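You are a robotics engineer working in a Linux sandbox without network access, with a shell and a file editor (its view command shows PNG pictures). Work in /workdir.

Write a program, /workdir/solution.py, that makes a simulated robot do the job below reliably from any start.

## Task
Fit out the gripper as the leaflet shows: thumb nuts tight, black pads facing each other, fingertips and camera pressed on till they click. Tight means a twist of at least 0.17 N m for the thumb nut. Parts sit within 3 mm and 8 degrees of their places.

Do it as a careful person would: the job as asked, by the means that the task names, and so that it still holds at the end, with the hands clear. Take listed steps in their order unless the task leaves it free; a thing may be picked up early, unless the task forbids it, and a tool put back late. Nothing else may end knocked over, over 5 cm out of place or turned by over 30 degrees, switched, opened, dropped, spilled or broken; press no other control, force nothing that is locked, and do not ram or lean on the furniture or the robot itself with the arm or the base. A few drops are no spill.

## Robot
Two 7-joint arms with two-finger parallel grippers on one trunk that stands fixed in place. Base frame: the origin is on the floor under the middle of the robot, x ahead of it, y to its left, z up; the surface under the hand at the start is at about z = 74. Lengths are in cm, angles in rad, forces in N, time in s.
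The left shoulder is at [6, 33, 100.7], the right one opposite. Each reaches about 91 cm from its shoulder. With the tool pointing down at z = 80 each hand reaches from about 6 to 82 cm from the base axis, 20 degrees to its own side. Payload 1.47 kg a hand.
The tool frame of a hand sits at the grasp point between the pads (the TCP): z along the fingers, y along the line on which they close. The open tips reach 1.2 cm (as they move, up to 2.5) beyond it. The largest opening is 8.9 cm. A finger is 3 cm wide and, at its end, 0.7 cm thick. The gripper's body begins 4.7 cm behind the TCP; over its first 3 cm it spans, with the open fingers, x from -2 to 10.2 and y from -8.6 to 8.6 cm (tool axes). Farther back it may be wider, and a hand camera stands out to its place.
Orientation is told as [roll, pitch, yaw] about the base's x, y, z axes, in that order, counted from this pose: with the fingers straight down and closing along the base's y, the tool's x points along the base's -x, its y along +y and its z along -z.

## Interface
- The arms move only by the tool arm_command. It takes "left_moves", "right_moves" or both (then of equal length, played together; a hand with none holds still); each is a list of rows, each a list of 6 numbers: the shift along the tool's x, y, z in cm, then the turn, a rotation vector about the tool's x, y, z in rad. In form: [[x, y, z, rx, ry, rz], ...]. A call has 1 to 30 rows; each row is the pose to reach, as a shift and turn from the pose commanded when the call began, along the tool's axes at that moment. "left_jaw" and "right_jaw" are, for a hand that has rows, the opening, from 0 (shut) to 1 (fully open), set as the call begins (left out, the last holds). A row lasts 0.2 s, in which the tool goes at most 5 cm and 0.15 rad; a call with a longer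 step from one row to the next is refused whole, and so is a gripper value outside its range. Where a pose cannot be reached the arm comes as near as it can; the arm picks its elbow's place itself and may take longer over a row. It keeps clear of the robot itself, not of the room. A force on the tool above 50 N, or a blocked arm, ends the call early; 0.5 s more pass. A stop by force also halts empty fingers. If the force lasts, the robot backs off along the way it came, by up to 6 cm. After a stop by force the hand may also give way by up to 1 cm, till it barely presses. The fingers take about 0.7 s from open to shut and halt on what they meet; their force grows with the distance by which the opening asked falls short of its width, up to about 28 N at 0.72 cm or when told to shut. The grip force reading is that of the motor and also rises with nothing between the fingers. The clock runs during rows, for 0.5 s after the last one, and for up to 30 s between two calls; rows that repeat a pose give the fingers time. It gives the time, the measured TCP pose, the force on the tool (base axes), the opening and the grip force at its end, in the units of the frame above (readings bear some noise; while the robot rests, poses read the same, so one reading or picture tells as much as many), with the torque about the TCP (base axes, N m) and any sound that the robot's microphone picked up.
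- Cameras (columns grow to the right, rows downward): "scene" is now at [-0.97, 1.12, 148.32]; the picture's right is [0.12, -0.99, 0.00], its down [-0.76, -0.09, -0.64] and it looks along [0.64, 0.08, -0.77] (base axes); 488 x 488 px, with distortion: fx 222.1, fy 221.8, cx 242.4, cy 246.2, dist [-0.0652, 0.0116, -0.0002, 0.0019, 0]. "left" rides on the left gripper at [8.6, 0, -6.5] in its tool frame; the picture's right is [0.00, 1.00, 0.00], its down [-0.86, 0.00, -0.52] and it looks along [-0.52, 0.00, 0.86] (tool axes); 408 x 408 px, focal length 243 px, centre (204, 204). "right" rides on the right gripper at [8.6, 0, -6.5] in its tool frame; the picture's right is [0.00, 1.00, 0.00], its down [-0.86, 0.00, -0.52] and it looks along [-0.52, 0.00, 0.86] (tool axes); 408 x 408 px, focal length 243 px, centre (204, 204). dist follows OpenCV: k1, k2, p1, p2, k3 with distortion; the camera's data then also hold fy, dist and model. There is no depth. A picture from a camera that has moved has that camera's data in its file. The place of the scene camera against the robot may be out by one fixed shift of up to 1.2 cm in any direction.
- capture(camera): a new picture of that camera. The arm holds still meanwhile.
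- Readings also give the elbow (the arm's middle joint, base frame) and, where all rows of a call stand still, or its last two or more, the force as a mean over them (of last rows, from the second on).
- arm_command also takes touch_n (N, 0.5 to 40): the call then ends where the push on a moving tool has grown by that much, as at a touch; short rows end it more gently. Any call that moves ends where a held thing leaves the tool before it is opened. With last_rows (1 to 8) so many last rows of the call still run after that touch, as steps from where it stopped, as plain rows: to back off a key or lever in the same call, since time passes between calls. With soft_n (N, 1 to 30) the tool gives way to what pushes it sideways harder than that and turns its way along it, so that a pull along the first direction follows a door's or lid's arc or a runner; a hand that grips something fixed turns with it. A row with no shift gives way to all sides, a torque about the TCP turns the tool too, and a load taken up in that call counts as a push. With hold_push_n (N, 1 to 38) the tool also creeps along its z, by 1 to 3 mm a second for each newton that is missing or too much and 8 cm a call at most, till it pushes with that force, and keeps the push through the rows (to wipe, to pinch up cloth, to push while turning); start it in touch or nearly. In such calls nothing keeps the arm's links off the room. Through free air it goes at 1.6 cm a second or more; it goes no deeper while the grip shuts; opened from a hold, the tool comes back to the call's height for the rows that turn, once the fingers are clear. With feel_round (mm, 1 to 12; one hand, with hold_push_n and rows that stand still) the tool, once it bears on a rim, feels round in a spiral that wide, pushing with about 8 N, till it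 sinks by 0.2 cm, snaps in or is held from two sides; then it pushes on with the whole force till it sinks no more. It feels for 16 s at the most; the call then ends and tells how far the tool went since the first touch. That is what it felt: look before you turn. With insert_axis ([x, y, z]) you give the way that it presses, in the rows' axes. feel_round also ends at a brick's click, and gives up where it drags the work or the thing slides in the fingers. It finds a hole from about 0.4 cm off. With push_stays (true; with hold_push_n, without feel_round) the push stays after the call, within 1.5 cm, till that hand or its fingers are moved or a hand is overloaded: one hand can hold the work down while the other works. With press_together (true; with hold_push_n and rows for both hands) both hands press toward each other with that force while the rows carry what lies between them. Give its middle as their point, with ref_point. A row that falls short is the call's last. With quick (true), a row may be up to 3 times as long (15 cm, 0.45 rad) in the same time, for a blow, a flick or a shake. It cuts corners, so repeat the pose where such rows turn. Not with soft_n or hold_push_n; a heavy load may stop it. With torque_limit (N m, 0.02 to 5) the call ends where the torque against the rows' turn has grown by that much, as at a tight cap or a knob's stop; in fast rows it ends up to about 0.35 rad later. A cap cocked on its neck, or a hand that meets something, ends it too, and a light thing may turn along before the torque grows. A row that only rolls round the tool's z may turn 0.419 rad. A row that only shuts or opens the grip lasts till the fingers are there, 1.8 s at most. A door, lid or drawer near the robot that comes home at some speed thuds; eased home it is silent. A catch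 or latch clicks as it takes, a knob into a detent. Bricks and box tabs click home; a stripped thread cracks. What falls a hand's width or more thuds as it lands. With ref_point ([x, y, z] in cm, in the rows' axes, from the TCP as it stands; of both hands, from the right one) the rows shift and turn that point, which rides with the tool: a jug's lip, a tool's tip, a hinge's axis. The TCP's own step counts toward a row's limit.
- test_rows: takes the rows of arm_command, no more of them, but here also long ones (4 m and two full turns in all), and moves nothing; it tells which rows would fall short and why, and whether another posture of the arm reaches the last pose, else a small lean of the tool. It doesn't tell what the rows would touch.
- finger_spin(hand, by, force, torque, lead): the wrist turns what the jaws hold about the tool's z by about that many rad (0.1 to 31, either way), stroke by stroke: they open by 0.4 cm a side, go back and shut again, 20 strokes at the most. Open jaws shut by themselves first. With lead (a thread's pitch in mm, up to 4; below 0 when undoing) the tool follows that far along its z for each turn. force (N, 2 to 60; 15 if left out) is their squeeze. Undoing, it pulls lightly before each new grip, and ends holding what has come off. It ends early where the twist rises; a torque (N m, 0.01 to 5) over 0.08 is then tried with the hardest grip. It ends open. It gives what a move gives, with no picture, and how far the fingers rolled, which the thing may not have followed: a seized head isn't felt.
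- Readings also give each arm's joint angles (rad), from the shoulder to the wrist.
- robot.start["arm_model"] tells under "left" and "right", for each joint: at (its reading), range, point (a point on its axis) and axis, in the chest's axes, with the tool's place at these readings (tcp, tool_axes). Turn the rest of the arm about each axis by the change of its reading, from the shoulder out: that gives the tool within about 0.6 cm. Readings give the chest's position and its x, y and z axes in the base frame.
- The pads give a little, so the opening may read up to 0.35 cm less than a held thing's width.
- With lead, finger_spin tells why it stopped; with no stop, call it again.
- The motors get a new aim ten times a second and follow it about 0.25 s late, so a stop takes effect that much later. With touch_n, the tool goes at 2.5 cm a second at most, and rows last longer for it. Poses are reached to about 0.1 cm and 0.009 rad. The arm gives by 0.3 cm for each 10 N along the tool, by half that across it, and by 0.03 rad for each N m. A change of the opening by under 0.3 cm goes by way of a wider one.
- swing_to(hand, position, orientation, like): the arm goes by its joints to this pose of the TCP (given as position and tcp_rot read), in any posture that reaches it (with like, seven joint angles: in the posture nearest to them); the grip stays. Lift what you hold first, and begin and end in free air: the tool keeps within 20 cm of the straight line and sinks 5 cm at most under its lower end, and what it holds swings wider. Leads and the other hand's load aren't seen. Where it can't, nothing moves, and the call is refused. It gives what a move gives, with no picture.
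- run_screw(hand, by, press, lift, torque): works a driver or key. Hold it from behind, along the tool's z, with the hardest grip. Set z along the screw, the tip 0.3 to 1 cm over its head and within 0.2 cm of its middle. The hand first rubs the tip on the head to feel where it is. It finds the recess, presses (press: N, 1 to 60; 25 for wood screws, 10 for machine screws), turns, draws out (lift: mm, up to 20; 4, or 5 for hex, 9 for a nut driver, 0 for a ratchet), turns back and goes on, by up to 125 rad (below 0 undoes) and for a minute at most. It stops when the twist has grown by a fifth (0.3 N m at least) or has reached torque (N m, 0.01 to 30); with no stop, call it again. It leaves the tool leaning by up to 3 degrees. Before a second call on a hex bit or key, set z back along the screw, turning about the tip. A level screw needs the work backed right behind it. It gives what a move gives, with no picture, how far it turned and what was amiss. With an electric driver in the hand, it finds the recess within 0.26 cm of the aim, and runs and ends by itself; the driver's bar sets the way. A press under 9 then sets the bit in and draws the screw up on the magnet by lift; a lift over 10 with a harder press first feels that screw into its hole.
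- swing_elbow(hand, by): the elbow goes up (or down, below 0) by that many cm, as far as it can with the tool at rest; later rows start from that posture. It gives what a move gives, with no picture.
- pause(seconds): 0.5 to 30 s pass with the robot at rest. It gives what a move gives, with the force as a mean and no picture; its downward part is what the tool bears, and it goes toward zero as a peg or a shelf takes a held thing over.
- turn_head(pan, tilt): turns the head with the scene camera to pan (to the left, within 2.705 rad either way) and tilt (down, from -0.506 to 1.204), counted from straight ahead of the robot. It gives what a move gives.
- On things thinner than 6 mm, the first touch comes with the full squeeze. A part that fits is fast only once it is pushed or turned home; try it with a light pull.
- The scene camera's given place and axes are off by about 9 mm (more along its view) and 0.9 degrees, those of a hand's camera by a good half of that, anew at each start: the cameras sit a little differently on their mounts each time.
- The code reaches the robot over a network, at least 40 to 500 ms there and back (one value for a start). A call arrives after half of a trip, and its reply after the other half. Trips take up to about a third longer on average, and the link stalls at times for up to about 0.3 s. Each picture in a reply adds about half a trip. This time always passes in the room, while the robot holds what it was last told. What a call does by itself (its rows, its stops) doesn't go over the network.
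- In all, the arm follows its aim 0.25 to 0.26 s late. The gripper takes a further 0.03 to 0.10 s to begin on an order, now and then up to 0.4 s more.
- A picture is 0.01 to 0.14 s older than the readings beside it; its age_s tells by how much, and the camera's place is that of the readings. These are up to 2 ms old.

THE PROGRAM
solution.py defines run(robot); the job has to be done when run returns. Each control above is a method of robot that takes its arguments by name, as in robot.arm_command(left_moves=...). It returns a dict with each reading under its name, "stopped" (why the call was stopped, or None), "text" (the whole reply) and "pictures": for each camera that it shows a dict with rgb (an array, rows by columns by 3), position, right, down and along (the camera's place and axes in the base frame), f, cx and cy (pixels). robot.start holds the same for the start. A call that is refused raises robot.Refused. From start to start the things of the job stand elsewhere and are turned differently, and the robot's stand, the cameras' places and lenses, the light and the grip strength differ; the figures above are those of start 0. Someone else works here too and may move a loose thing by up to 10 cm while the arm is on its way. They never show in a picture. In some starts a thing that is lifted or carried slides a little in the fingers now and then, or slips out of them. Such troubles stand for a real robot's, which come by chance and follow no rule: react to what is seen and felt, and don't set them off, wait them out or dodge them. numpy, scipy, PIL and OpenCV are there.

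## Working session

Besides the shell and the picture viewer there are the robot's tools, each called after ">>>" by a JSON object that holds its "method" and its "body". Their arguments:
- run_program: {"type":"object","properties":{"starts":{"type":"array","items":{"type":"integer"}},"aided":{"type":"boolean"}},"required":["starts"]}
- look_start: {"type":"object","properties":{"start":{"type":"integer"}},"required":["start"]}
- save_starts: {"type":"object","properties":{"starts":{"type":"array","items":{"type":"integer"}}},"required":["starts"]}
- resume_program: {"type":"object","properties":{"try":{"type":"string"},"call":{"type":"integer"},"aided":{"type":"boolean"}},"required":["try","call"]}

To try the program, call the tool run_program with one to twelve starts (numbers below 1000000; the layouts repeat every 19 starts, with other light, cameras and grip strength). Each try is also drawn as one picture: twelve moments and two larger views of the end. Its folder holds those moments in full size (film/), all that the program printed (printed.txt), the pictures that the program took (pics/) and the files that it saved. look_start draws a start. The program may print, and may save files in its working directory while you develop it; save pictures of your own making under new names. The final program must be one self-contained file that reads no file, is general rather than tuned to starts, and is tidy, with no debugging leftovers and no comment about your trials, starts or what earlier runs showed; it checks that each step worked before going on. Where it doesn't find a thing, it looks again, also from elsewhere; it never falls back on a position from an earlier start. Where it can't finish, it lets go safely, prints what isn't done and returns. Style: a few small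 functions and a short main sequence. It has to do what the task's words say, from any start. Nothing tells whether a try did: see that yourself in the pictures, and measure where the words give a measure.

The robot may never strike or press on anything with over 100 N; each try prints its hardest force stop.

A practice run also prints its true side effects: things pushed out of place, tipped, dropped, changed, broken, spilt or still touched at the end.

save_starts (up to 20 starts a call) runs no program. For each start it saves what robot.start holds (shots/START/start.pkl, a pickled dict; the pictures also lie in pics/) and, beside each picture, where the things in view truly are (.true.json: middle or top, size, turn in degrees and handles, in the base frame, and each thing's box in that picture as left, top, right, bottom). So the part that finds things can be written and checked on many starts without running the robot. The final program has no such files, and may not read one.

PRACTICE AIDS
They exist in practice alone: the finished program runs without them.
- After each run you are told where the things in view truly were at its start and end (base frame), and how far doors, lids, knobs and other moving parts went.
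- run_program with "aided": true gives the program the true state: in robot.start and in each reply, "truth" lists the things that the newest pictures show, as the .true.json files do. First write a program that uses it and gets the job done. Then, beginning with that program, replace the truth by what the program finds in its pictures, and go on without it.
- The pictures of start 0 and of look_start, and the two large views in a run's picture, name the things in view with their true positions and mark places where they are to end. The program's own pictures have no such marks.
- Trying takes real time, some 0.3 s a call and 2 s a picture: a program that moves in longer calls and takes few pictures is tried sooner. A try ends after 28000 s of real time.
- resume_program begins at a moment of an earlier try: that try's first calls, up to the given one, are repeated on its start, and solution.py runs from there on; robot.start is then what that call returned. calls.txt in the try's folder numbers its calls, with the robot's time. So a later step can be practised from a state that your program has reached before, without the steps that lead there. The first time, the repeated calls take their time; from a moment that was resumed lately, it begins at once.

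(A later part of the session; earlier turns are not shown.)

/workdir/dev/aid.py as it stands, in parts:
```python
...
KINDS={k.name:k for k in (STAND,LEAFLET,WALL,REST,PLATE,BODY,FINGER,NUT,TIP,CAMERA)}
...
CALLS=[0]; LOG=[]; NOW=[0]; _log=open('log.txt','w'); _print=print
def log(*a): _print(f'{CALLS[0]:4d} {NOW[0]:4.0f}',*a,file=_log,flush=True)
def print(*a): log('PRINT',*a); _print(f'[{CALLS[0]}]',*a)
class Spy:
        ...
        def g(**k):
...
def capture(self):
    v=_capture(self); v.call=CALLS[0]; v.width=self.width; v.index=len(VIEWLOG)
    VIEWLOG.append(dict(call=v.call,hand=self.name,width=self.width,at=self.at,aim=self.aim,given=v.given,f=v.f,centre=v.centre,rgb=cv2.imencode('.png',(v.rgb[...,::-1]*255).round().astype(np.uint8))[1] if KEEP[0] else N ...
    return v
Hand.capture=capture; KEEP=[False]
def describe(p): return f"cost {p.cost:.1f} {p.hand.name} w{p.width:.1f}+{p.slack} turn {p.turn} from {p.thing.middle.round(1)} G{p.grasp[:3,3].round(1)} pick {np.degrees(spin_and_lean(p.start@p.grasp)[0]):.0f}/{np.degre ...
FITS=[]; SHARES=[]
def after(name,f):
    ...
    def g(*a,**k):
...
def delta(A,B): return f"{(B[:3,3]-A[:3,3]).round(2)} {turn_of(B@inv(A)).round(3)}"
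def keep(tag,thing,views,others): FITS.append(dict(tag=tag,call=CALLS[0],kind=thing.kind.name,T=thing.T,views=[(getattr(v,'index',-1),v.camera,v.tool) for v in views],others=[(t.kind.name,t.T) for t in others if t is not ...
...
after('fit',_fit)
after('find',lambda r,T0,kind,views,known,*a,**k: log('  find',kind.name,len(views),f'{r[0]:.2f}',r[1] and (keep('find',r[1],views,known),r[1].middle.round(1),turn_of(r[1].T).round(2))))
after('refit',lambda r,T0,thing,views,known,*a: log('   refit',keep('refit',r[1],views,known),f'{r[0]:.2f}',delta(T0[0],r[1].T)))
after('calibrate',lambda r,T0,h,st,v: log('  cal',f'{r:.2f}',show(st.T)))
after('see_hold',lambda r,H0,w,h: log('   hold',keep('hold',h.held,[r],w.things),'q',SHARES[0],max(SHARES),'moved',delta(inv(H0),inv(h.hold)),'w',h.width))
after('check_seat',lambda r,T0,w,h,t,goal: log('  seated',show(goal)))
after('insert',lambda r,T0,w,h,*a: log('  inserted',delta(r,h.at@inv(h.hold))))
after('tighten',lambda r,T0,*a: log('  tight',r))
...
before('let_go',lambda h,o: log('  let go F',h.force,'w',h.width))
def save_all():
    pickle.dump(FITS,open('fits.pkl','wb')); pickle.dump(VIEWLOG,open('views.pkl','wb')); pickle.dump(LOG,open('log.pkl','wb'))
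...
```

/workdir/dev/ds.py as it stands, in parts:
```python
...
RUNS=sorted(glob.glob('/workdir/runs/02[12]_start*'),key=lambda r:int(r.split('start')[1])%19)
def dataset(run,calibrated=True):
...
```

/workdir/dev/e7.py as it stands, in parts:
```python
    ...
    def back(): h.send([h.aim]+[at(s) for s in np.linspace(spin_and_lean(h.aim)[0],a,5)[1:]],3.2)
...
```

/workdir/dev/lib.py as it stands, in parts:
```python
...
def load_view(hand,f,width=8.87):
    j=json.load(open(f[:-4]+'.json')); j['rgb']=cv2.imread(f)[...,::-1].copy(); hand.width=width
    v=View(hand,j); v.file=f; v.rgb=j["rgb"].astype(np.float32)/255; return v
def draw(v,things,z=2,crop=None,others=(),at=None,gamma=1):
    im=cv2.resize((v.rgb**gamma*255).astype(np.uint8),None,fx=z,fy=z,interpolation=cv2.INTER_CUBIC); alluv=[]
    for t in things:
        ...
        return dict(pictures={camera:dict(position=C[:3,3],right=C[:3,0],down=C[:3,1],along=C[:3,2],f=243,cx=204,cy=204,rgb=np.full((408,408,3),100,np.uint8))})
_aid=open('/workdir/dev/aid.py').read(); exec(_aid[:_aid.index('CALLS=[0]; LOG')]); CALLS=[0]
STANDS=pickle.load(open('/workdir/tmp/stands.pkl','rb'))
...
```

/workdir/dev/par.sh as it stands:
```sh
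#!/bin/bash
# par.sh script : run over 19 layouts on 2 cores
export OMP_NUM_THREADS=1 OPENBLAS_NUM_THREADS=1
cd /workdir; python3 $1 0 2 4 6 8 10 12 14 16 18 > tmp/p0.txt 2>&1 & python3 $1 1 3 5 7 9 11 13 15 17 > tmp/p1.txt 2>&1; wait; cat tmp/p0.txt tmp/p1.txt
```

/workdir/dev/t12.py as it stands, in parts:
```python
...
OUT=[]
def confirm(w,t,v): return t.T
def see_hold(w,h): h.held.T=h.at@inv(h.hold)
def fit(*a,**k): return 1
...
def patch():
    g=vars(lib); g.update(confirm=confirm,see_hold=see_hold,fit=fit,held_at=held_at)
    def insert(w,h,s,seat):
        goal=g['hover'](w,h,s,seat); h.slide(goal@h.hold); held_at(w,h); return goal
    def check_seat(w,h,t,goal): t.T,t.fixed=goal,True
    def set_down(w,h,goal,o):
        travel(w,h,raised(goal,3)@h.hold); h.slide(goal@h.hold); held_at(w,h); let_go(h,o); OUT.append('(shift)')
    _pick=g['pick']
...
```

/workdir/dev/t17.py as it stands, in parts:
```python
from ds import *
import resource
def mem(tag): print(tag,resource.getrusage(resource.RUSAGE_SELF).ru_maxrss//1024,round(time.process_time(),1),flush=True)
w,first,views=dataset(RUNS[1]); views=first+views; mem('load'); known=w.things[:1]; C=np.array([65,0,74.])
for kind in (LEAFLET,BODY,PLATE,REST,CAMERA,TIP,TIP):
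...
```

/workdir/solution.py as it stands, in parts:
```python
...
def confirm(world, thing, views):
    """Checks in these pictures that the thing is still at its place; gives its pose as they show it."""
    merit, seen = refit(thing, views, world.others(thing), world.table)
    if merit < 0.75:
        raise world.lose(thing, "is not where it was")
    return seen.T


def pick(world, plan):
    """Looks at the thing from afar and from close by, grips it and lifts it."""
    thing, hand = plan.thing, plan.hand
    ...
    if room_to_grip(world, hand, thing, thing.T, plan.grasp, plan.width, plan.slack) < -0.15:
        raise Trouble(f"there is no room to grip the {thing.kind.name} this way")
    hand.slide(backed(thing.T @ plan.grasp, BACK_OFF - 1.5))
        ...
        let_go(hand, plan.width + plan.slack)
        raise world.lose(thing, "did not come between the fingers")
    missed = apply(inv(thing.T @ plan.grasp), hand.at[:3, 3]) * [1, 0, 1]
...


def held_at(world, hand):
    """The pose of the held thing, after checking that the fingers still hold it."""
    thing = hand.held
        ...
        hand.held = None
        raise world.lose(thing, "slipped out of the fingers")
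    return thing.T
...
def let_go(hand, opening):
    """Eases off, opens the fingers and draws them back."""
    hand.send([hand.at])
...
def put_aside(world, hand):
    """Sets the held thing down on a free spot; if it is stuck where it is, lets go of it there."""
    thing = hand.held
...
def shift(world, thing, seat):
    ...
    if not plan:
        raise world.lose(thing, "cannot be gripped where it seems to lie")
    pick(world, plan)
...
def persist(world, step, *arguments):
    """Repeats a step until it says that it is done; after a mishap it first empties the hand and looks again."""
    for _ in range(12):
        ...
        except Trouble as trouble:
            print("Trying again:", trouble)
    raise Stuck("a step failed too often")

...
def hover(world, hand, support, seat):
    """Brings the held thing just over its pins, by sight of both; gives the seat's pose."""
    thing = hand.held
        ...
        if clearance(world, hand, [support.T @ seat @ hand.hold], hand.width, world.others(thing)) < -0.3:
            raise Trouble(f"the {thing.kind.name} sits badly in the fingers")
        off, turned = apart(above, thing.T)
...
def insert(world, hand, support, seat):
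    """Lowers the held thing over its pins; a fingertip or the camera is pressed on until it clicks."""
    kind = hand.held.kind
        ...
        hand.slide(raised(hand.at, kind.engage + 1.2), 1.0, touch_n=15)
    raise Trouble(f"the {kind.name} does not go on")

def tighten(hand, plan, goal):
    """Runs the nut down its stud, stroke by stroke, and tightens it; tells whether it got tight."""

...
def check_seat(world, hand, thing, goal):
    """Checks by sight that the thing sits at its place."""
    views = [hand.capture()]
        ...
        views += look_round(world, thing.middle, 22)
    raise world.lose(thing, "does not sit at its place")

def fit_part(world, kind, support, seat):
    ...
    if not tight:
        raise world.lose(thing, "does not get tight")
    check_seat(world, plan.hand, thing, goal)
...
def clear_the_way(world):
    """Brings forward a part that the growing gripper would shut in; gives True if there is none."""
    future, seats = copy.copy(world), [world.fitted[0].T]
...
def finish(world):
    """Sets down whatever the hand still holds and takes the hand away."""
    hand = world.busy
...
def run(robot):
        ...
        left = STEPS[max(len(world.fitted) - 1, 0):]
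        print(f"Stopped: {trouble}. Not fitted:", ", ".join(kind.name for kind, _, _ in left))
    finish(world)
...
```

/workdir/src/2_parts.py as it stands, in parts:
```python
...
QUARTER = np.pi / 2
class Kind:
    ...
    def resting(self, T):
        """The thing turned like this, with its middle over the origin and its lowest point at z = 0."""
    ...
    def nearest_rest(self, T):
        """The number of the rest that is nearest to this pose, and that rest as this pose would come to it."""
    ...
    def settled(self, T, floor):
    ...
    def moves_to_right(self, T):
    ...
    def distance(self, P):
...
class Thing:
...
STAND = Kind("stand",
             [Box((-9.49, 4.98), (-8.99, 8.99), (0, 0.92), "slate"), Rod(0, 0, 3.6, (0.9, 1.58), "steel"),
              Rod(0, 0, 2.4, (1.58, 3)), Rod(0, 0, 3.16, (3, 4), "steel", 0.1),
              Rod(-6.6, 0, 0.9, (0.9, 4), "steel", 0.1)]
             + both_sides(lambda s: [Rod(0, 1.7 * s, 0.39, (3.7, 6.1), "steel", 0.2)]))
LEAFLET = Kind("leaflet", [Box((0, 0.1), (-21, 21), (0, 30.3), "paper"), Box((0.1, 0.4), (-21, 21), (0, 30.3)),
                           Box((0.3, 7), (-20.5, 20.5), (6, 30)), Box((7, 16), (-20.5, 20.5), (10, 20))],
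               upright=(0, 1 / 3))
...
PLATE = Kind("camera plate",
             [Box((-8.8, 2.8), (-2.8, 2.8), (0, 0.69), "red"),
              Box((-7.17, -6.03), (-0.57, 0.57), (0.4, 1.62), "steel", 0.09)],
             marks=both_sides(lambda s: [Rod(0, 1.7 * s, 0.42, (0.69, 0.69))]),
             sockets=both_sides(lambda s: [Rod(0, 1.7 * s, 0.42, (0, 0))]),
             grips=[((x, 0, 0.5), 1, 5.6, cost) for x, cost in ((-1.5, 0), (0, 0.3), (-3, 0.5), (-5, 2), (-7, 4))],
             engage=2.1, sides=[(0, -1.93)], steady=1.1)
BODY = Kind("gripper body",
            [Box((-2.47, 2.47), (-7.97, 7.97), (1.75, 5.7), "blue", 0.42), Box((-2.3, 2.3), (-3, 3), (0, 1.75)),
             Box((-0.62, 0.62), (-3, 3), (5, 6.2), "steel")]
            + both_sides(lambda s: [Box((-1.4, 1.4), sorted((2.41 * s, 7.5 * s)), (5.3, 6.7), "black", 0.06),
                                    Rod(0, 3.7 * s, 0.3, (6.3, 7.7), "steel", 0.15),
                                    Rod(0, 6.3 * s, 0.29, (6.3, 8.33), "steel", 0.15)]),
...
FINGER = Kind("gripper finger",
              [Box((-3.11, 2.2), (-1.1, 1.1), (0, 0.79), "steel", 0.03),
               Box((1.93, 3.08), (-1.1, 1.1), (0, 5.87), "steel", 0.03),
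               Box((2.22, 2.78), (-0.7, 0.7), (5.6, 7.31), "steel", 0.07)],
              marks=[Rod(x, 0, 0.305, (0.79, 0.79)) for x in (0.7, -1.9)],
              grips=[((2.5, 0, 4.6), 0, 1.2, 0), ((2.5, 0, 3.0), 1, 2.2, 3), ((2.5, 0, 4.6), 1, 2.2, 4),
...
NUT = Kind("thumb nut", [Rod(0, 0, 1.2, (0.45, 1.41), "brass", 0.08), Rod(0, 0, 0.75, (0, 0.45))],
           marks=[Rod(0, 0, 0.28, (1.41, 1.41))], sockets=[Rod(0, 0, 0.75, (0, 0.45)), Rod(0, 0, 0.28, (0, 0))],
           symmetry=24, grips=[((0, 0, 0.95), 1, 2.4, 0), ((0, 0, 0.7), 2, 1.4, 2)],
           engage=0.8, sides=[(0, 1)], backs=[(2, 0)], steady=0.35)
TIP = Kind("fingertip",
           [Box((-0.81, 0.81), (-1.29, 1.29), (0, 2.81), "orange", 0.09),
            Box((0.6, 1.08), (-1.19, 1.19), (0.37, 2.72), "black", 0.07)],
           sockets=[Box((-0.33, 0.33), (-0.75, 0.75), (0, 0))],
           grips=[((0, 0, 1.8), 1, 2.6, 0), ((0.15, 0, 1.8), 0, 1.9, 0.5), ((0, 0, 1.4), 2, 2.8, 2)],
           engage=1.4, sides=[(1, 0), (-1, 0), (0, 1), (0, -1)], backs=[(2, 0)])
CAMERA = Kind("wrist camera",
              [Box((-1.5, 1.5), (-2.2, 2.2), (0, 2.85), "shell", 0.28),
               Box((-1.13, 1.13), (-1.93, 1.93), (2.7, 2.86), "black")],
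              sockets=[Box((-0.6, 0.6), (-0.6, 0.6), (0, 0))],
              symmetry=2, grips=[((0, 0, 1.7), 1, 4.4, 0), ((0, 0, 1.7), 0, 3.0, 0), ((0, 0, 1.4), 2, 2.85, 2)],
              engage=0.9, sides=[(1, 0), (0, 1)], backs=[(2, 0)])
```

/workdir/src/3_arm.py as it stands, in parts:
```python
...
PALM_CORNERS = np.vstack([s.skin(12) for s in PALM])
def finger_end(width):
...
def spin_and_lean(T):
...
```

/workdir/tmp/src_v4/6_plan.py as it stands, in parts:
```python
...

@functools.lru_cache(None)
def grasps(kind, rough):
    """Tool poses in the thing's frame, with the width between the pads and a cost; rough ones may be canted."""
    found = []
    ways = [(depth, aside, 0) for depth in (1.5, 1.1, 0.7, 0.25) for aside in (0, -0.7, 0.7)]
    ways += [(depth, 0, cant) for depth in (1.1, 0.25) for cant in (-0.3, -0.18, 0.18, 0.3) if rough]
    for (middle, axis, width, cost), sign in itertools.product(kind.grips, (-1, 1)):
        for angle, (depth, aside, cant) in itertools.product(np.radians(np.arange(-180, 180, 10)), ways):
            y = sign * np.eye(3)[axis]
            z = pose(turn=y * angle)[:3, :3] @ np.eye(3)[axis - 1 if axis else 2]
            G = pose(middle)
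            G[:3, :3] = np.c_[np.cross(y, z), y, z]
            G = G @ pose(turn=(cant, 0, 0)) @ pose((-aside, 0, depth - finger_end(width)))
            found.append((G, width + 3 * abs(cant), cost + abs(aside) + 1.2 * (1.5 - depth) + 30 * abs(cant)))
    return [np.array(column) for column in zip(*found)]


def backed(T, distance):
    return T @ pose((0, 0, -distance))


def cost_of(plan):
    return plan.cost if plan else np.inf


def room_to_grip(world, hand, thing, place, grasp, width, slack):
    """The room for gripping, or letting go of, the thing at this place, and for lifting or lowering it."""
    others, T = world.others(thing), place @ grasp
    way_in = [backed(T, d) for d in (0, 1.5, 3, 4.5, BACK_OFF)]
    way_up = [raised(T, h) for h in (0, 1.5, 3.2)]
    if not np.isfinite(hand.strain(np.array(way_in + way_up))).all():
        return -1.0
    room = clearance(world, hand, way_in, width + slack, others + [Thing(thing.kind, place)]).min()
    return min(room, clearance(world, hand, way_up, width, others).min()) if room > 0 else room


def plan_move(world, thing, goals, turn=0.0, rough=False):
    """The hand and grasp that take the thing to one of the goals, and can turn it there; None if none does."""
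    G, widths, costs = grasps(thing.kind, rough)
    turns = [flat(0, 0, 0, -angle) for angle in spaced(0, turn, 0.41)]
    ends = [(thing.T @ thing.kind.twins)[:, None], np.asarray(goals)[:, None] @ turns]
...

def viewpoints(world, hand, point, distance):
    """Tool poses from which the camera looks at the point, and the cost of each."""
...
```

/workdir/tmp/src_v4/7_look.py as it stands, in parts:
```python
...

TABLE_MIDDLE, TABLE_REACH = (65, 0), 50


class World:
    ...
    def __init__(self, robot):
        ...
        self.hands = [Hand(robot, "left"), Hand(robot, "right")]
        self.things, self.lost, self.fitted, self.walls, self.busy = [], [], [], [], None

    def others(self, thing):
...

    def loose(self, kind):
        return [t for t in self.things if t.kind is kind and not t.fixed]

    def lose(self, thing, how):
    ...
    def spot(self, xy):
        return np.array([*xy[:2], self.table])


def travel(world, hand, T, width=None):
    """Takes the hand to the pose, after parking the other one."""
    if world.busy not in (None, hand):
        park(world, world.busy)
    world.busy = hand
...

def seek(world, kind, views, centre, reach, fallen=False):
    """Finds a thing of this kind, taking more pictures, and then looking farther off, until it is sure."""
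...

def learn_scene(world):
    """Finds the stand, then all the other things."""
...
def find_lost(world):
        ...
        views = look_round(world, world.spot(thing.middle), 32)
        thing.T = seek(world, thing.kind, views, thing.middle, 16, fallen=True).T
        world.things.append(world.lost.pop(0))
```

```bash
cd /workdir; sed -i 's/sides=\[(0, -1.93)\]/sides=[(0, 1.933)]/' src/2_parts.py; python3 - <<'E'
f='src/6_plan.py'
s=open(f).read()
a=s.index('@functools.lru_cache(None)\ndef grasps'); b=s.index('def viewpoints')
s=s[:a]+'''@functools.lru_cache(None)
def grasps(kind, rough):
    """Tool poses in the thing's frame, with the width between the pads and a cost.

    Rough ones, good enough for shifting it, may also be shallow, canted or across its height.
    """
    ways, found = list(itertools.product((1.5, 1.1, 0.7, 0.25), (0, -0.7, 0.7), [0])), []
    if rough:
        ways += itertools.product((0.5, 0), (0, -0.35, 0.35, -1, 1), [0])
        ways += itertools.product((1.1, 0.25), [0], (-0.3, -0.18, 0.18, 0.3))
    for (middle, axis, width, cost), sign in itertools.product([g for g in kind.grips if rough or g[1] < 2], (-1, 1)):
        for angle, (depth, aside, cant) in itertools.product(np.radians(np.arange(-180, 180, 10)), ways):
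            y = sign * np.eye(3)[axis]
            z = pose(turn=y * angle)[:3, :3] @ np.eye(3)[axis - 1]
            G = pose(middle)
            G[:3, :3] = np.c_[np.cross(y, z), y, z]
            G = G @ pose(turn=(cant, 0, 0)) @ pose((-aside, 0, depth - finger_end(width)))
            weak = abs(aside) + 1.2 * (1.5 - depth) + 6 * max(0.25 - depth, 0) + 30 * abs(cant)
            found.append((G, width + 3 * abs(cant), cost + weak))
    return [np.array(column) for column in zip(*found)]


def backed(T, distance):
    return T @ pose((0, 0, -distance))


def cost_of(plan):
    return plan.cost if plan else np.inf


def end_strain(world, hand, T, widths):
    """The strain of tool poses: more near those that have failed, infinite where the hand would meet the table."""
    finger = (T[..., 2, 3] + finger_end(widths) * T[..., 2, 2] - 1.55 * np.abs(T[..., 2, 0])
              - (widths / 2 + 0.9) * np.abs(T[..., 2, 1]))
    palm = T[..., 2, 3] + (T[..., 2, :3] @ PALM_CORNERS.T).min(-1)
    clear = (finger > world.table + 0.1) & (palm > world.table + 0.8) & (T[..., 2, 2] < 0)
    strain, T = np.full(clear.shape, np.inf), T[clear]
    strain[clear] = hand.strain(T) + sum(2 * (np.linalg.norm((T - F) * [1, 1, 1, 0.15], axis=(1, 2)) < 0.6)
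                                         for F in world.failed)
    return strain


def room_to_grip(world, hand, thing, place, grasp, width, slack):
    """The room for gripping, or letting go of, the thing at this place, and for lifting or lowering it."""
    others, T = world.others(thing), place @ grasp
    way_in = [backed(T, d) for d in (0, 1.5, 3, 4.5, BACK_OFF)]
    way_up = [raised(T, h) for h in (0, 1.5, 3.2)]
    if not np.isfinite(hand.strain(np.array(way_in + way_up))).all():
        return -1.0
    room = clearance(world, hand, way_in, width + slack, others + [Thing(thing.kind, place)]).min()
    return min(room, clearance(world, hand, way_up, width, others).min()) if room > 0 else room


def strokes(goal, turn):
    """The poses that a thing at the goal passes when it is turned clockwise by this much."""
    return goal @ np.array([flat(0, 0, 0, -angle) for angle in spaced(0, turn, 0.41)])


def ranked_grasps(world, hand, ends, G, widths, costs):
    """The grasps that this hand can hold at both ends: least cost, number, hand, strains at each end's places."""

    def strains(places, able):
        return np.array([end_strain(world, hand, T[:, None] @ G[able], widths[able]).max(0) for T in places])

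    able = np.flatnonzero(np.isfinite(strains(ends[0], slice(None)).min(0)))
    at_start, at_goal = strains(ends[0], able), 1.5 * strains(ends[1], able)
    total = costs[able] + (hand is not world.busy) + at_start.min(0) + at_goal.min(0)
    return [(total[i], able[i], hand, (at_start[:, i], at_goal[:, i])) for i in np.flatnonzero(np.isfinite(total))]


def plan_move(world, thing, goals, turn=0.0, rough=False):
    """The hand and grasp that take the thing to one of the goals, and can turn it there; None if none does."""
    G, widths, costs = grasps(thing.kind, rough)
    ends = [(thing.T @ thing.kind.twins)[:, None], [strokes(goal, turn) for goal in goals]]
    ranked = [r for hand in world.hands for r in ranked_grasps(world, hand, ends, G, widths, costs)]

    def roomy(places, strain):
        for k in np.argsort(strain)[:min(8, np.isfinite(strain).sum())]:
            if all(room_to_grip(world, hand, thing, T, G[i], widths[i], slack) > 0 for T in places[k]):
                return strain[k] - strain.min(), places[k][0]
        return None

    best = None
    for least, i, hand, strains in sorted(ranked, key=lambda r: r[:2])[:600]:
        if least > cost_of(best) - 0.3:
            break
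        for slack in (1.8, 0.9):
            start = roomy(ends[0], strains[0])
            goal = start and roomy(ends[1], strains[1])
            if goal:
                cost = least + start[0] + goal[0] + 1.5 * (slack < 1)
                best = min(best, Plan(cost, thing, hand, start[1], G[i], widths[i], slack, goal[1], turn), key=cost_of)
                break
    return best


def plan_fitting(world, thing, seat):
    """The plan that takes the thing straight to its seat, or None. A nut needs room for strokes there."""
    if thing.kind.moves_to_right(thing.T):
        return None
    turns = (1.2, 0.8) if thing.kind is NUT else (0,)
    plans = [plan_move(world, thing, seat @ thing.kind.twins, turn) for turn in turns]
    return min(plans, key=lambda plan: plan.cost - 4 * plan.turn if plan else np.inf)


def free_spots(world, thing):
    """Two places on the table, one on either side, that are clear and within easy reach."""
    P = grid(np.arange(36, 66, 2.0), np.arange(-36, 38, 2.0), [world.table + 0.5])
    room = [t.kind.distance(apply(inv(t.T), P)) for t in world.others(thing) + world.walls]
    room += [[cv2.pointPolygonTest(world.outline, p[:2].tolist(), True) - 1 for p in P]]
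    room = np.minimum(np.min(room, 0) - thing.kind.radius, 8)
    merits = [room - 0.15 * np.linalg.norm(P[:, :2] - (48, y), axis=1) for y in (-12, 12)]
    return [P[m.argmax(), :2] for m in merits]


def tilted(kind, rests, angle):
    """These rests, tilted each way and a little off the floor."""
    tilts = [pose(turn=angle * np.array(axis)) for axis in ((1, 0, 0), (-1, 0, 0), (0, 1, 0), (0, -1, 0))]
    return [raised(kind.resting(tilt @ rest), 0.3) for rest in rests for tilt in tilts]


def shift_goals(world, thing, seat):
    """Yields sets of goals on free spots, the most helpful first, and whether rough grasps will do for them."""
    kind, moves, spots = thing.kind, thing.kind.moves_to_right(thing.T), free_spots(world, thing)
    yaws, upright, sides = np.radians(np.arange(-180, 180, 20)), kind.rests[:1], kind.rests[kind.moves == 1]

    def goals(rests, yaws):
        return [flat(*p, world.table, yaw) @ rest for p in spots for yaw in yaws for rest in rests]

    yield goals(upright, yaw_of(seat) + yaws[7:12]), False
    yield goals(upright, yaws), moves > 0
    if moves:
        yield goals(tilted(kind, upright, kind.steady), yaws), True
    if moves > 1:
        for rests in (sides, tilted(kind, sides, kind.steady)):
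            yield [T for T in goals(rests, yaws) if T[0, 2] < -0.3], True
    as_it_lies = [kind.nearest_rest(thing.T)[1]]
    yield goals(tilted(kind, as_it_lies, 0.8) if moves and thing.shifted else as_it_lies, yaws), True


def plan_shift(world, thing, seat):
    """The plan that sets the thing down on a free spot, as nearly as it can in the way that it will sit."""
    plans = (plan_move(world, thing, goals, rough=rough) for goals, rough in shift_goals(world, thing, seat))
    return next(filter(None, plans), None)


def route(world, hand, B, width):
    """Via poses on which the hand and its load get to B without touching anything."""
    A, things = hand.aim, world.others(hand.held)
    load = apply(inv(hand.hold), hand.held.kind.skin) if hand.held else None
    room_a, room_b = clearance(world, hand, [A, B], width, things, load)

    def free(a, b):
        poses = np.array(hand.line(a, b, 1.5, 0.08))
        spare, roll = hand.posture(poses)[:2]
        from_a, from_b = (np.linalg.norm(poses[:, :3, 3] - T[:3, 3], axis=1) for T in (A, B))
        need = np.minimum(np.minimum(room_a + 0.1 * from_a, room_b + 0.1 * from_b) - 0.15, margin)
        return (spare.min() > min(0.3, spare[0] - 0.1) and np.abs(roll).max() < max(2.95, abs(roll[0]) + 0.01)
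                and (clearance(world, hand, poses, width, things, load) > need).all())

    def stations(T):
        inward = unit((hand.shoulder - T[:3, 3]) * [1, 1, 0])
        vias = [pose(UP * rise + inward * pull) @ T for rise, pull in grid((0, 3, 6, 10, 14, 19, 25), (0, 7, 15, 25))]
        vias += [tool_pose(via[:3, 3], spin_and_lean(T)[0]) for via in vias[9::4]]
        return [T] + [via for via in vias[1:] if free(T, via)]

    for margin in (1.2, 0.4, -0.3):
        if free(A, B):
            return [B]
        pairs = itertools.product(stations(A), stations(B))
        for a, b in sorted(pairs, key=lambda p: apart(A, p[0])[0] + apart(*p)[0] + apart(p[1], B)[0])[:300]:
            if free(a, b):
                return [T for T, end in ((a, A), (b, B)) if T is not end] + [B]
    raise Trouble(f"the {hand.name} hand has no free way")


'''+s[b:]
open(f,'w').write(s)

f='src/7_look.py'
s=open(f).read()
s=s.replace('''TABLE_MIDDLE, TABLE_REACH = (65, 0), 50
''','''TABLE_MIDDLE, TABLE_REACH = (65, 0), 50
LEDGES = (0.92, 4.7, 11.4, 13, 17.5)  # heights on the stand and the gripper at which a fallen part may lie
''')
s=s.replace('''        self.things, self.lost, self.fitted, self.walls, self.busy = [], [], [], [], None
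''','''        self.things, self.lost, self.fitted, self.walls = [], [], [], []
        self.busy, self.trying, self.failed = None, [], []
''')
s=s.replace('''    def loose(self, kind):
        return [t for t in self.things if t.kind is kind and not t.fixed]
''','''    def loose(self, kind=None):
        return [t for t in self.things if t.kind.grips and not t.fixed and kind in (None, t.kind)]
''')
s=s.replace('''        return np.array([*xy[:2], self.table])
''','''        return np.array([*xy[:2], self.table])

    def floor(self, point):
        """The height of the table, or of the stand's base, under the point."""
        base = STAND.solids[0].distance(apply(inv(self.fitted[0].T), self.spot(point) + UP / 2)) < 0
        return self.table + LEDGES[0] * base
''')
a=s.index('def seek('); b=s.index('def learn_scene')
s=s[:a]+'''def locate(world, kind, views, centre, reach, fallen):
    """The best match on the table; a fallen thing may also lie on the stand."""
    search, stand = search_for(kind, world.table, world.things, views), world.fitted[0]
    matches = [find(search, centre, reach, fallen)]
    away = np.linalg.norm(world.spot(centre) - world.spot(stand.middle))
    for ledge in LEDGES:
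        if fallen and away < reach + 12 and best_of(matches)[0] < SURE:
            near = (centre, reach) if reach < 12 else (stand.middle, 12)
            matches.append(find(search._replace(floor=world.table + ledge), *near, fallen))
    return best_of(matches)


def seek(world, kind, views, centre, reach, fallen=False):
    """Finds a thing of this kind, taking more pictures, and then looking farther off, until it is sure."""
    elsewhere = sorted(grid((48, 68, 88), (-28, 0, 28)), key=lambda p: np.linalg.norm(p - centre[:2]))
    studied, enough = [], FAIR
    while True:
        merit, thing = locate(world, kind, views, centre, reach, fallen)
        if merit > SURE and not fallen:
            return thing
        if merit > 0.4 and len(studied) < 6 and all(np.linalg.norm(thing.middle - p) > 4 for p in studied):
            studied.append(thing.middle)
            views += look_round(world, thing.middle, 19 + 1.5 * kind.radius)
            merit, thing = locate(world, kind, views, thing.middle, 5, fallen)
        elif merit < enough and elsewhere:
            views += look_round(world, world.spot(elsewhere.pop(0)), 32)
            reach, enough, fallen = min(reach + 12, TABLE_REACH), max(enough - 0.06, 0.6), bool(kind.grips)
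            continue
        elif merit < enough:
            raise Stuck(f"a {kind.name} was not found")
        if merit > enough:
            return thing


def find_stand(world, views):
    """Finds the stand and calibrates the cameras on it; None if its edges don't fit."""
    stand = find(search_for(STAND, world.table, [], views), TABLE_MIDDLE, 45)[1]
    leaflet = stand and find(search_for(LEAFLET, world.table, [stand], views), TABLE_MIDDLE, 55)[1]
    if not leaflet:
        return None
    world.things = [stand, leaflet]
    for hand in world.hands[::-1]:
        views += round_the_stand(world, hand, stand)
    stand = find(search_for(STAND, world.table, [], views), stand.middle, 8)[1] or stand
    trials = []
    for T in (stand.T, flipped(stand, FLIPS[0])):
        trial = Thing(STAND, T, fixed=True)
        trials.append((calibrate(world.hands, trial, views), trial, [hand.mount for hand in world.hands]))
    share, stand, mounts = best_of(trials)
    for hand, mount in zip(world.hands, mounts):
        hand.mount = mount
    for view in views:
        view.locate()
    return stand if share > 0.68 else None


'''+s[b:]
s=s.replace('''        thing.T = seek(world, thing.kind, views, thing.middle, 16, fallen=True).T
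''','''        thing.T = seek(world, thing.kind, views, thing.middle, 18, fallen=True).T
''')
open(f,'w').write(s)
E
cat > src/8_job.py <<'E'
# ---------------------------------------------------------------- handling a part

ON_PINS = (0.1, 0.1, 0.02, 1e-5, 1e-5, 0.03)
IN_HAND = (0.08, 0.05, 0.08, 0.01, 0.03, 0.01)
SLID = (0.3, 0.05, 0.3, 0.02, 0.12, 0.02)
SEATED = (0.05, 0.05, 0.3, 0.02, 0.02, 0.05)


def confirm(world, thing, views):
    """Checks in these pictures that the thing is still at its place; gives its pose as they show it."""
    merit, seen = refit(search_for(thing.kind, world.floor(thing.middle), world.others(thing), views), thing.T)
    if merit < 0.65:
        raise world.lose(thing, "is not where it was")
    return seen.T


def pick(world, plan):
    """Looks at the thing from afar and from close by, grips it and lifts it."""
    thing, hand = plan.thing, plan.hand
    thing.T, world.trying = plan.start, [plan.start @ plan.grasp, plan.goal @ plan.grasp]
    far = look(world, hand, thing.middle, 24, (thing.T @ plan.grasp @ MOUNT)[:3, 2])
    confirm(world, thing, [far])
    travel(world, hand, backed(thing.T @ plan.grasp, BACK_OFF), plan.width + plan.slack)
    near = hand.capture()
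    confirm(world, thing, [near])
    thing.T = confirm(world, thing, [far, near])
    if room_to_grip(world, hand, thing, thing.T, plan.grasp, plan.width, plan.slack) < -0.15:
        raise Trouble(f"there is no room to grip the {thing.kind.name} this way")
    hand.slide(backed(thing.T @ plan.grasp, BACK_OFF - 1.5))
    if hand.slide(thing.T @ plan.grasp, touch_n=6) or apart(hand.at, thing.T @ plan.grasp)[0] < 0.35:
        hand.jaws(max(0, plan.width - 2))
    if not max(0.5, plan.width - 1.2) < hand.width < plan.width + 0.45:
        let_go(hand, plan.width + plan.slack)
        raise world.lose(thing, "did not come between the fingers")
    missed = apply(inv(thing.T @ plan.grasp), hand.at[:3, 3]) * [1, 0, 1]
    hand.held, hand.hold, hand.grip = thing, plan.grasp @ pose(missed), hand.width
    lift(world, hand, 3.2)


def lift(world, hand, height):
    """Lifts the held thing; if it is stuck, lets go of it instead."""
    thing, top = hand.held, raised(hand.at, height)
    for _ in range(3):
        if hand.slide(top, 1.0, touch_n=12) or hand.at[2, 3] > top[2, 3] - 0.5:
            return
        held_at(world, hand)
    let_go(hand, hand.grip + 0.9)
    raise world.lose(thing, "is stuck")


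def held_at(world, hand):
    """The pose of the held thing, after checking that the fingers still hold it."""
    thing = hand.held
    thing.T = hand.at @ inv(hand.hold)
    if hand.reply["stopped"] or abs(hand.width - hand.grip) > 0.4:
        hand.send([hand.aim] * 3)
    if hand.width < hand.grip - max(0.6, 0.2 * hand.grip):
        hand.held = None
        raise world.lose(thing, "slipped out of the fingers")
    return thing.T


def see_hold(world, hand):
    """Looks how the held thing sits in the fingers; gives the picture and the share of its outline that fits."""
    thing, view = hand.held, hand.capture()
    held_at(world, hand)
    start, axes, others = view.tool @ inv(hand.hold), view.tool[:3, :3], world.others(thing)
    pads = view.tool @ pose((0, 0, finger_end(hand.width) - 1))
    thing.T = start
    best = fit(thing, [view], IN_HAND, others, axes)
    for far in (1, 2):
        for x, z, angle in far * grid((-0.5, 0, 0.5), (-0.4, 0, 0.4), (-0.25, 0, 0.25)) if best < 0.6 else ():
            trial = Thing(thing.kind, pads @ pose((x, 0, z), (0, angle, 0)) @ inv(pads) @ start)
            share = fit(trial, [view], SLID, others, axes, (7, 4, 2.5, 1.5, 1.5)) - 0.07 * far
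            if share > best:
                best, thing.T = share, trial.T
    hand.hold = inv(thing.T) @ view.tool
    return view, best


def let_go(hand, opening):
    """Eases off, opens the fingers and draws them back."""
    hand.send([hand.at])
    hand.jaws(opening)
    hand.held = None
    hand.slide(backed(hand.aim, BACK_OFF), touch_n=12)


def set_down(world, hand, goal, opening):
    """Lowers the held thing onto the table and looks how it came to lie."""
    thing = hand.held
    travel(world, hand, raised(goal, 3) @ hand.hold)
    see_hold(world, hand)
    if not np.isfinite(end_strain(world, hand, raised(goal, 0.8)[None] @ hand.hold, hand.grip)):
        raise Trouble(f"the {thing.kind.name} has slid in the fingers")
    hand.slide(raised(goal, 1.5) @ hand.hold, touch_n=6)
    hand.slide(raised(hand.aim, -3), 0.3, touch_n=3)
    thing.T = thing.kind.settled(held_at(world, hand), world.table)
    let_go(hand, opening)
    thing.shifted = True
    thing.T = confirm(world, thing, [hand.capture()])


def put_aside(world, hand):
    """Sets the held thing down on a free spot, upright if the hold allows it."""
    thing, kind = hand.held, hand.held.kind
    lift(world, hand, 1.5)
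    see_hold(world, hand)
    rests = [kind.rests[0], *tilted(kind, kind.rests[:1], kind.steady), kind.nearest_rest(thing.T)[1]]
    goals = np.array([flat(*p, world.table, yaw) @ rest
                      for rest in rests for p in free_spots(world, thing) for yaw in spaced(0, 6, 0.3)])
    room = clearance(world, hand, goals @ hand.hold, hand.grip + 1.8, world.others(thing))
    cost = hand.strain(goals @ hand.hold) + 12 * np.maximum(-room, 0) + 10 * np.arccos(np.clip(goals[:, 2, 2], -1, 1))
    set_down(world, hand, goals[cost.argmin()], hand.grip + 1.8)


def nearest_loose(world, points, but):
    """The loose parts by their distance from these points: distance and part."""
    gaps = [(t.kind.distance(apply(inv(t.T), points)).min(), t) for t in world.loose() if t is not but]
    return sorted(gaps, key=lambda gap: gap[0])


def shift(world, thing, seat):
    """Brings the thing to a spot from which it is easier to fit, or else a neighbour that is in the way."""
    plan = plan_shift(world, thing, seat)
    for gap, neighbour in nearest_loose(world, apply(thing.T, thing.kind.skin), thing):
        plan = plan or gap < 10 and plan_shift(world, neighbour, neighbour.T)
    if not plan:
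        raise world.lose(thing, "cannot be gripped where it seems to lie")
    pick(world, plan)
    set_down(world, plan.hand, plan.goal, plan.width + plan.slack)


def persist(world, step, *arguments):
    """Repeats a step until it says that it is done; after a mishap it first empties the hand and looks again."""
    world.failed = []
    for _ in range(20):
        try:
            if world.busy and world.busy.held:
                put_aside(world, world.busy)
            find_lost(world)
            if step(world, *arguments):
                return
        except Trouble as trouble:
            print("Trying again:", trouble)
            world.failed, world.trying = world.failed + world.trying, []
    raise Stuck("a step failed too often")


# ---------------------------------------------------------------- fitting the parts

# The leaflet's steps: the part, the step whose part it sits on (0 is the stand) and its seat on that part.
STEPS = ([(PLATE, 0, flat(0, 0, 4)), (BODY, 0, flat(0, 0, 4.7))]
         + [(FINGER, 2, flat(0, 4.4 * s, 6.7, -s * QUARTER)) for s in (1, -1)]
         + [(NUT, 2, flat(0, 6.3 * s, 7.5)) for s in (1, -1)]
         + [(TIP, finger, flat(2.5, 0, 5.9)) for finger in (3, 4)] + [(CAMERA, 1, flat(-6.6, 0, 0.7))])


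def hold_will_do(world, plan, goal):
    """Whether the thing can be fitted as it now sits in the fingers."""
    hand, (off, turned) = plan.hand, apart(plan.hand.hold, plan.grasp)
    return off < 0.3 and turned < 0.12 or all(
        room_to_grip(world, hand, plan.thing, T, hand.hold, plan.width, plan.slack) > -0.2
        for T in strokes(goal, plan.turn))


def hover(world, plan, support, seat):
    """Brings the held thing just over its pins, by sight of both; gives the seat's pose."""
    thing, hand = plan.thing, plan.hand
    travel(world, hand, raised(support.T @ seat, thing.kind.engage + 1.2) @ hand.hold)
    for k in range(5):
        view, share = see_hold(world, hand)
        if support.kind is not STAND:
            fit(support, [view], ON_PINS, world.things, reaches=(3, 2, 1.5))
        if share < 0.3 or not hold_will_do(world, plan, support.T @ seat):
            raise Trouble(f"the {thing.kind.name} sits badly in the fingers")
        above = raised(support.T @ seat, thing.kind.engage + 0.4)
        off, turned = apart(above, thing.T)
        hand.slide(above @ inv(thing.T) @ hand.aim)
        if k and off < 0.15 and turned < 0.03:
            break
    return support.T @ seat


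def insert(world, plan, support):
    """Lowers the held thing over its pins; a fingertip or the camera is pressed on until it clicks."""
    hand, kind, seat = plan.hand, plan.thing.kind, inv(support.T) @ plan.goal
    force, gap = {NUT: (4, 0.78), TIP: (18, 0.35), CAMERA: (18, 0.35)}.get(kind, (10, 0.3))
    for attempt in range(3):
        goal = hover(world, plan, support, seat)
        hand.slide(raised(hand.aim, -kind.engage - 1 - 0.12 * force), 0.4, touch_n=force)
        clicked = bool(hand.reply.get("heard"))
        if attempt and held_at(world, hand)[2, 3] - goal[2, 3] > gap:
            hand.send([hand.aim] * 2, hold_push_n=force, feel_round=3, insert_axis=(-hand.aim[2, :3]).tolist())
            clicked |= bool(hand.reply.get("heard"))
        if held_at(world, hand)[2, 3] - goal[2, 3] < gap and kind not in (TIP, CAMERA):
            return goal
        if kind in (TIP, CAMERA) and plan.thing.T[2, 3] - goal[2, 3] < 2 * gap:
            if clicked or not hand.slide(raised(hand.at, 1), 0.1, touch_n=4):
                return goal
        lift(world, hand, kind.engage + 1.2)
    raise Trouble(f"the {kind.name} does not go on")


def tighten(plan, goal):
    """Runs the nut down its stud, stroke by stroke, and tightens it; tells whether it got tight."""
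    hand = plan.hand

    def turned():
        return wrap(-yaw_of(inv(goal) @ hand.aim @ inv(hand.hold)))

    def arc(end, step, height=0.1):
        angles = np.linspace(turned(), end, int(abs(end - turned()) / step) + 2)[1:]
        return [goal @ flat(0, 0, height, -angle) @ hand.hold for angle in angles]

    def stroke(limit, step):
        hand.send([hand.aim] + arc(0, 0.13), plan.width + 0.8)
        hand.send([hand.aim] * 2, 0)
        return not hand.send(arc(plan.turn, step), torque_limit=limit) and "torque" in str(hand.reply["stopped"])

    hand.send(arc(plan.turn, 0.13, (inv(goal) @ hand.held.T)[2, 3] - 0.1), torque_limit=0.2)
    total = turned()
    while total < 70 and hand.width > plan.width - 0.8:
        stiff = stroke(0.2, 0.13)
        total += max(turned(), 0.5)
        if stiff and total > 20:
            stroke(0.3, 0.06)
            if any(stroke(limit, 0.06) and turned() < 0.6 for limit in (0.3, 0.25, 0.21)):
                return True
    return False


def check_seat(world, hand, thing, goal):
    """Checks by sight that the thing sits at its place."""
    views = [hand.capture()]
    for _ in range(2):
        trials = [Thing(thing.kind, raised(goal, height)) for height in (0, 0.4, 0.8, 1.3)]
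        shares = [fit(trial, views, SEATED, world.others(thing)) for trial in trials]
        off, turned = apart(trials[np.argmax(shares + 0.04 * np.eye(4)[0])].T, goal)
        if max(shares) > 0.45 and off < 0.25 and turned < 0.12:
            thing.T, thing.fixed = goal, True
            return
        views += look_round(world, thing.middle, 22)
    raise world.lose(thing, "does not sit at its place")


def must_move(world, plan, thing, seat):
    """The part that has to be shifted before this one can be fitted, if any."""
    gap, nearest = (nearest_loose(world, apply(seat, thing.kind.skin), thing) + [(np.inf, None)])[0]
    ready = thing.shifted and not thing.kind.moves_to_right(thing.T)
    if gap < 1 or not plan and ready and gap < 10 and not nearest.shifted:
        return nearest
    if not plan or plan.cost > 12 and not ready and plan.cost > cost_of(plan_shift(world, thing, seat)) + 4:
        return thing
    return None


def fit_part(world, kind, support, seat):
    """Fetches a part of this kind and fits it; gives False if it only brought a part to a better spot."""
    plans = [(plan_fitting(world, thing, support.T @ seat), thing) for thing in world.loose(kind)]
    plan, thing = min(plans, key=lambda p: cost_of(p[0]))
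    first = must_move(world, plan, thing, support.T @ seat)
    if first:
        shift(world, first, support.T @ seat)
        return False
    pick(world, plan)
    goal = insert(world, plan, support)
    tight = kind is not NUT or tighten(plan, goal)
    let_go(plan.hand, plan.width + plan.slack)
    if not tight:
        raise world.lose(thing, "does not get tight")
    check_seat(world, plan.hand, thing, goal)
    world.fitted.append(thing)
    return True


def clear_the_way(world):
    """Brings forward a part that the growing gripper would shut in; gives True if there is none."""
    future, seats = copy.copy(world), [world.fitted[0].T]
    for kind, support, seat in STEPS:
        seats.append(seats[support] @ seat)
        later, thing = min(((cost_of(plan_shift(future, t, seats[-1])), t) for t in future.loose(kind)),
                           key=lambda c: c[0])
        if later > 9 and not thing.shifted and cost_of(plan_shift(world, thing, seats[-1])) < later - 4:
            shift(world, thing, seats[-1])
            return False
        future.things = future.others(thing) + [Thing(kind, seats[-1], fixed=True)]
    return True


def finish(world):
    """Sets down whatever the hand still holds and takes the hand away."""
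    hand = world.busy
    for _ in range(3):
        with contextlib.suppress(Trouble):
            if hand and hand.held:
                put_aside(world, hand)
    with contextlib.suppress(Trouble):
        if hand and hand.held:
            hand.slide(raised(hand.aim, world.table - hand.aim[2, 3]), 1.0, touch_n=3)
            let_go(hand, hand.grip + 1.8)
        if hand:
            park(world, hand)


def run(robot):
    world = World(robot)
    try:
        learn_scene(world)
        persist(world, clear_the_way)
        for kind, support, seat in STEPS:
            persist(world, fit_part, kind, world.fitted[support], seat)
    except (Trouble, Stuck) as trouble:
        left = STEPS[max(len(world.fitted) - 1, 0):]
        print(f"Stopped: {trouble}. Not fitted:", ", ".join(kind.name for kind, _, _ in left))
    finish(world)
E
grep -h "torque grew" runs/024_start57/calls.txt | head -2; python3 - <<'E'
import pickle
L=pickle.load(open('/workdir/runs/024_start57/log.pkl','rb'))
print({r['stopped'][:110] for n,k,r in L if r.get('stopped')}.pop()); print([r['stopped'] for n,k,r in L if r.get('stopped') and 'torque_limit' in k][:2]); print([r for n,k,r in L if n=='capture'][0].keys())
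E
```

```text
stopped in row 2 (left hand): the torque grew by the amount asked; the commanded pose is now the measured one
['stopped in row 2 (left hand): the torque grew by the amount asked; the commanded pose is now the measured one', 'stopped in row 4 (left hand): the torque grew by the amount asked; the commanded pose is now the measured one']
dict_keys(['stopped', 'text', 'taken', 'truth'])
```

```bash
cd /workdir; python3 - <<'E'
def sub(f,a,b):
    s=open(f).read(); assert s.count(a)>=1,(f,a); open(f,'w').write(s.replace(a,b))
sub('src/7_look.py','''        thing.T = seek(world, thing.kind, views, thing.middle, 18, fallen=True).T
''','''        found = seek(world, thing.kind, views, thing.middle, 18, fallen=True)
        thing.shifted &= np.linalg.norm(found.middle - thing.middle) < 3
        thing.T = found.T
''')
f='dev/aid.py'
sub(f,"def print(*a): log('PRINT',*a); _print(f'[{CALLS[0]}]',*a)","def print(*a): log('PRINT',*a)")
sub(f,",rgb=cv2.imencode('.png',(v.rgb[...,::-1]*255).round().astype(np.uint8))[1] if KEEP[0] else None","")
sub(f,"after('find',lambda r,T0,kind,views,known,*a,**k: log('  find',kind.name,len(views),f'{r[0]:.2f}',r[1] and (keep('find',r[1],views,known),r[1].middle.round(1),turn_of(r[1].T).round(2))))",
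"def lie(t): return f'{t.middle.round(1)} rest {t.kind.nearest_rest(t.T)[0]} z{t.T[:3,2].round(2)} x{t.T[:3,0].round(2)}'\nafter('find',lambda r,T0,s,*a,**k: log('  find',s.kind.name,len(s.evidence),f'fl {s.floor:.1f} {r[0]:.2f}',r[1] and keep('find',r[1],[e[0] for e in s.evidence],s.known)+' '+lie(r[1])))")
sub(f,"after('refit',lambda r,T0,thing,views,known,*a: log('   refit',keep('refit',r[1],views,known),f'{r[0]:.2f}',delta(T0[0],r[1].T)))","after('refit',lambda r,T0,s,T: log('   refit',keep('refit',r[1],[e[0] for e in s.evidence],s.known),f'{r[0]:.2f}',delta(T,r[1].T)))")
sub(f,"keep('hold',h.held,[r],w.things)","keep('hold',h.held,[r[0]],w.things)")
sub(f,"after('insert',lambda r,T0,w,h,*a: log('  inserted',delta(r,h.at@inv(h.hold))))","after('insert',lambda r,T0,w,p,*a: log('  inserted',delta(r,p.hand.at@inv(p.hand.hold))))")
sub(f,"if p else 'NO PLAN'","+f' rest {p.thing.kind.nearest_rest(p.start)[0]}>{p.thing.kind.nearest_rest(p.goal)[0]} to {apply(p.goal,p.thing.kind.middle).round(1)} z{p.goal[:3,2].round(1)}' if p else 'NO PLAN'")
sub(f,"def save_all():","import resource\ndef save_all():\n    if CALLS[0]<150 or len(LOG)%7==0: log('  mem',resource.getrusage(resource.RUSAGE_SELF).ru_maxrss//1024,'cpu',round(_time.process_time()))")
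sub('dev/lib.py',"""v.rgb=j["rgb"].astype(np.float32)/255""","""v.rgb=j["rgb"].astype(np.float16)/255""")
sub('dev/lib.py',"(v.rgb**gamma*255)","(np.float32(v.rgb)**gamma*255)")
f='dev/t12.py'
sub(f,"def see_hold(w,h): h.held.T=h.at@inv(h.hold)","def see_hold(w,h): h.held.T=h.at@inv(h.hold); return None,1")
sub(f,"""    def insert(w,h,s,seat):
        goal=g['hover'](w,h,s,seat);""","""    def insert(w,p,s):
        h=p.hand; goal=g['hover'](w,p,s,inv(s.T)@p.goal);""")
sub(f,"let_go(h,o); OUT.append('(shift)')","t=h.held; let_go(h,o); t.shifted=True; t.T=t.kind.settled(t.T,w.table) if t.kind.turned(t.T[None],t.kind.settled(t.T,w.table))[0]<1.2 else t.T; t.T=t.kind.settled(t.T,w.table); OUT.append('(shift>%d)'%t.kind.nearest_rest(t.T)[0])")
E
cat > dev/t21.py <<'E'
# offline detection on the survey data with the new finder
from ds import *
import resource
for s in map(int,sys.argv[1:]):
    w,first,views=dataset(RUNS[s]); views=first+views; ref=[Thing(KINDS[n],T) for n,T in pickle.load(open(f'/workdir/tmp/found{s}.pkl','rb'))]; known=ref[:1]; t0=time.time(); out=[]
    m,t=find(search_for(STAND,74,[],views[:8]),TABLE_MIDDLE,45); out.append(f'st {m:.2f} {apart(t.T,ref[0].T)[0]:.1f}')
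    for kind in (LEAFLET,BODY,PLATE,REST,CAMERA,TIP,TIP,NUT,NUT,FINGER,FINGER):
        m,t=find(search_for(kind,known[0].T[2,3],known,views),TABLE_MIDDLE,50)
        if t is None: out.append(kind.name+' NONE'); continue
        known.append(t); e=min((np.linalg.norm(r.middle-t.middle),kind.turned(t.T[None],r.T)[0]) for r in ref if r.kind is kind)
        if m<1.1 or e[0]>.25 or e[1]>.15: out.append(f'{kind.name[-6:]} {m:.2f}'+(f' !!{e[0]:.1f},{e[1]:.2f}' if e[0]>.25 or e[1]>.15 else ''))
    print(s,round(time.time()-t0),resource.getrusage(resource.RUSAGE_SELF).ru_maxrss//1024,' | '.join(out),flush=True)
E
sed -i 's#cd /workdir; python3#cd /workdir; python3#' dev/par.sh; timeout 575 bash dev/par.sh dev/t21.py
```

```text
0 16 213 st 1.52 0.0
2 17 239 st 1.40 0.0
4 18 241 st 1.44 0.0 | e rest 1.09
6 17 244 st 1.44 0.0 | eaflet 0.78 | gertip 0.89
8 19 246 st 1.40 0.0 | gertip 1.07
10 18 248 st 1.38 0.0
12 15 248 st 1.48 0.0
14 16 250 st 1.55 0.0 | eaflet 1.25 !!0.4,0.02
16 16 253 st 1.51 0.0
18 16 255 st 1.49 0.0 | finger 1.14 !!16.7,1.94
1 15 216 st 1.44 0.0 | eaflet 1.31 !!0.3,0.01
3 20 239 st 1.50 0.0 | eaflet 1.02 !!0.3,0.02 | gertip 0.93
5 18 242 st 1.48 0.0 | eaflet 1.02
7 18 242 st 1.44 0.0 | gertip 1.07
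9 20 243 st 1.51 0.0 | eaflet 1.00 | e rest 1.08 | gertip 1.09
11 22 247 st 1.34 0.0 | eaflet 1.07 | gertip 1.07
13 21 251 st 1.44 0.0 | gertip 1.04
15 17 251 st 1.43 0.0
17 16 251 st 1.43 0.0 | eaflet 1.10 !!0.7,0.01
```

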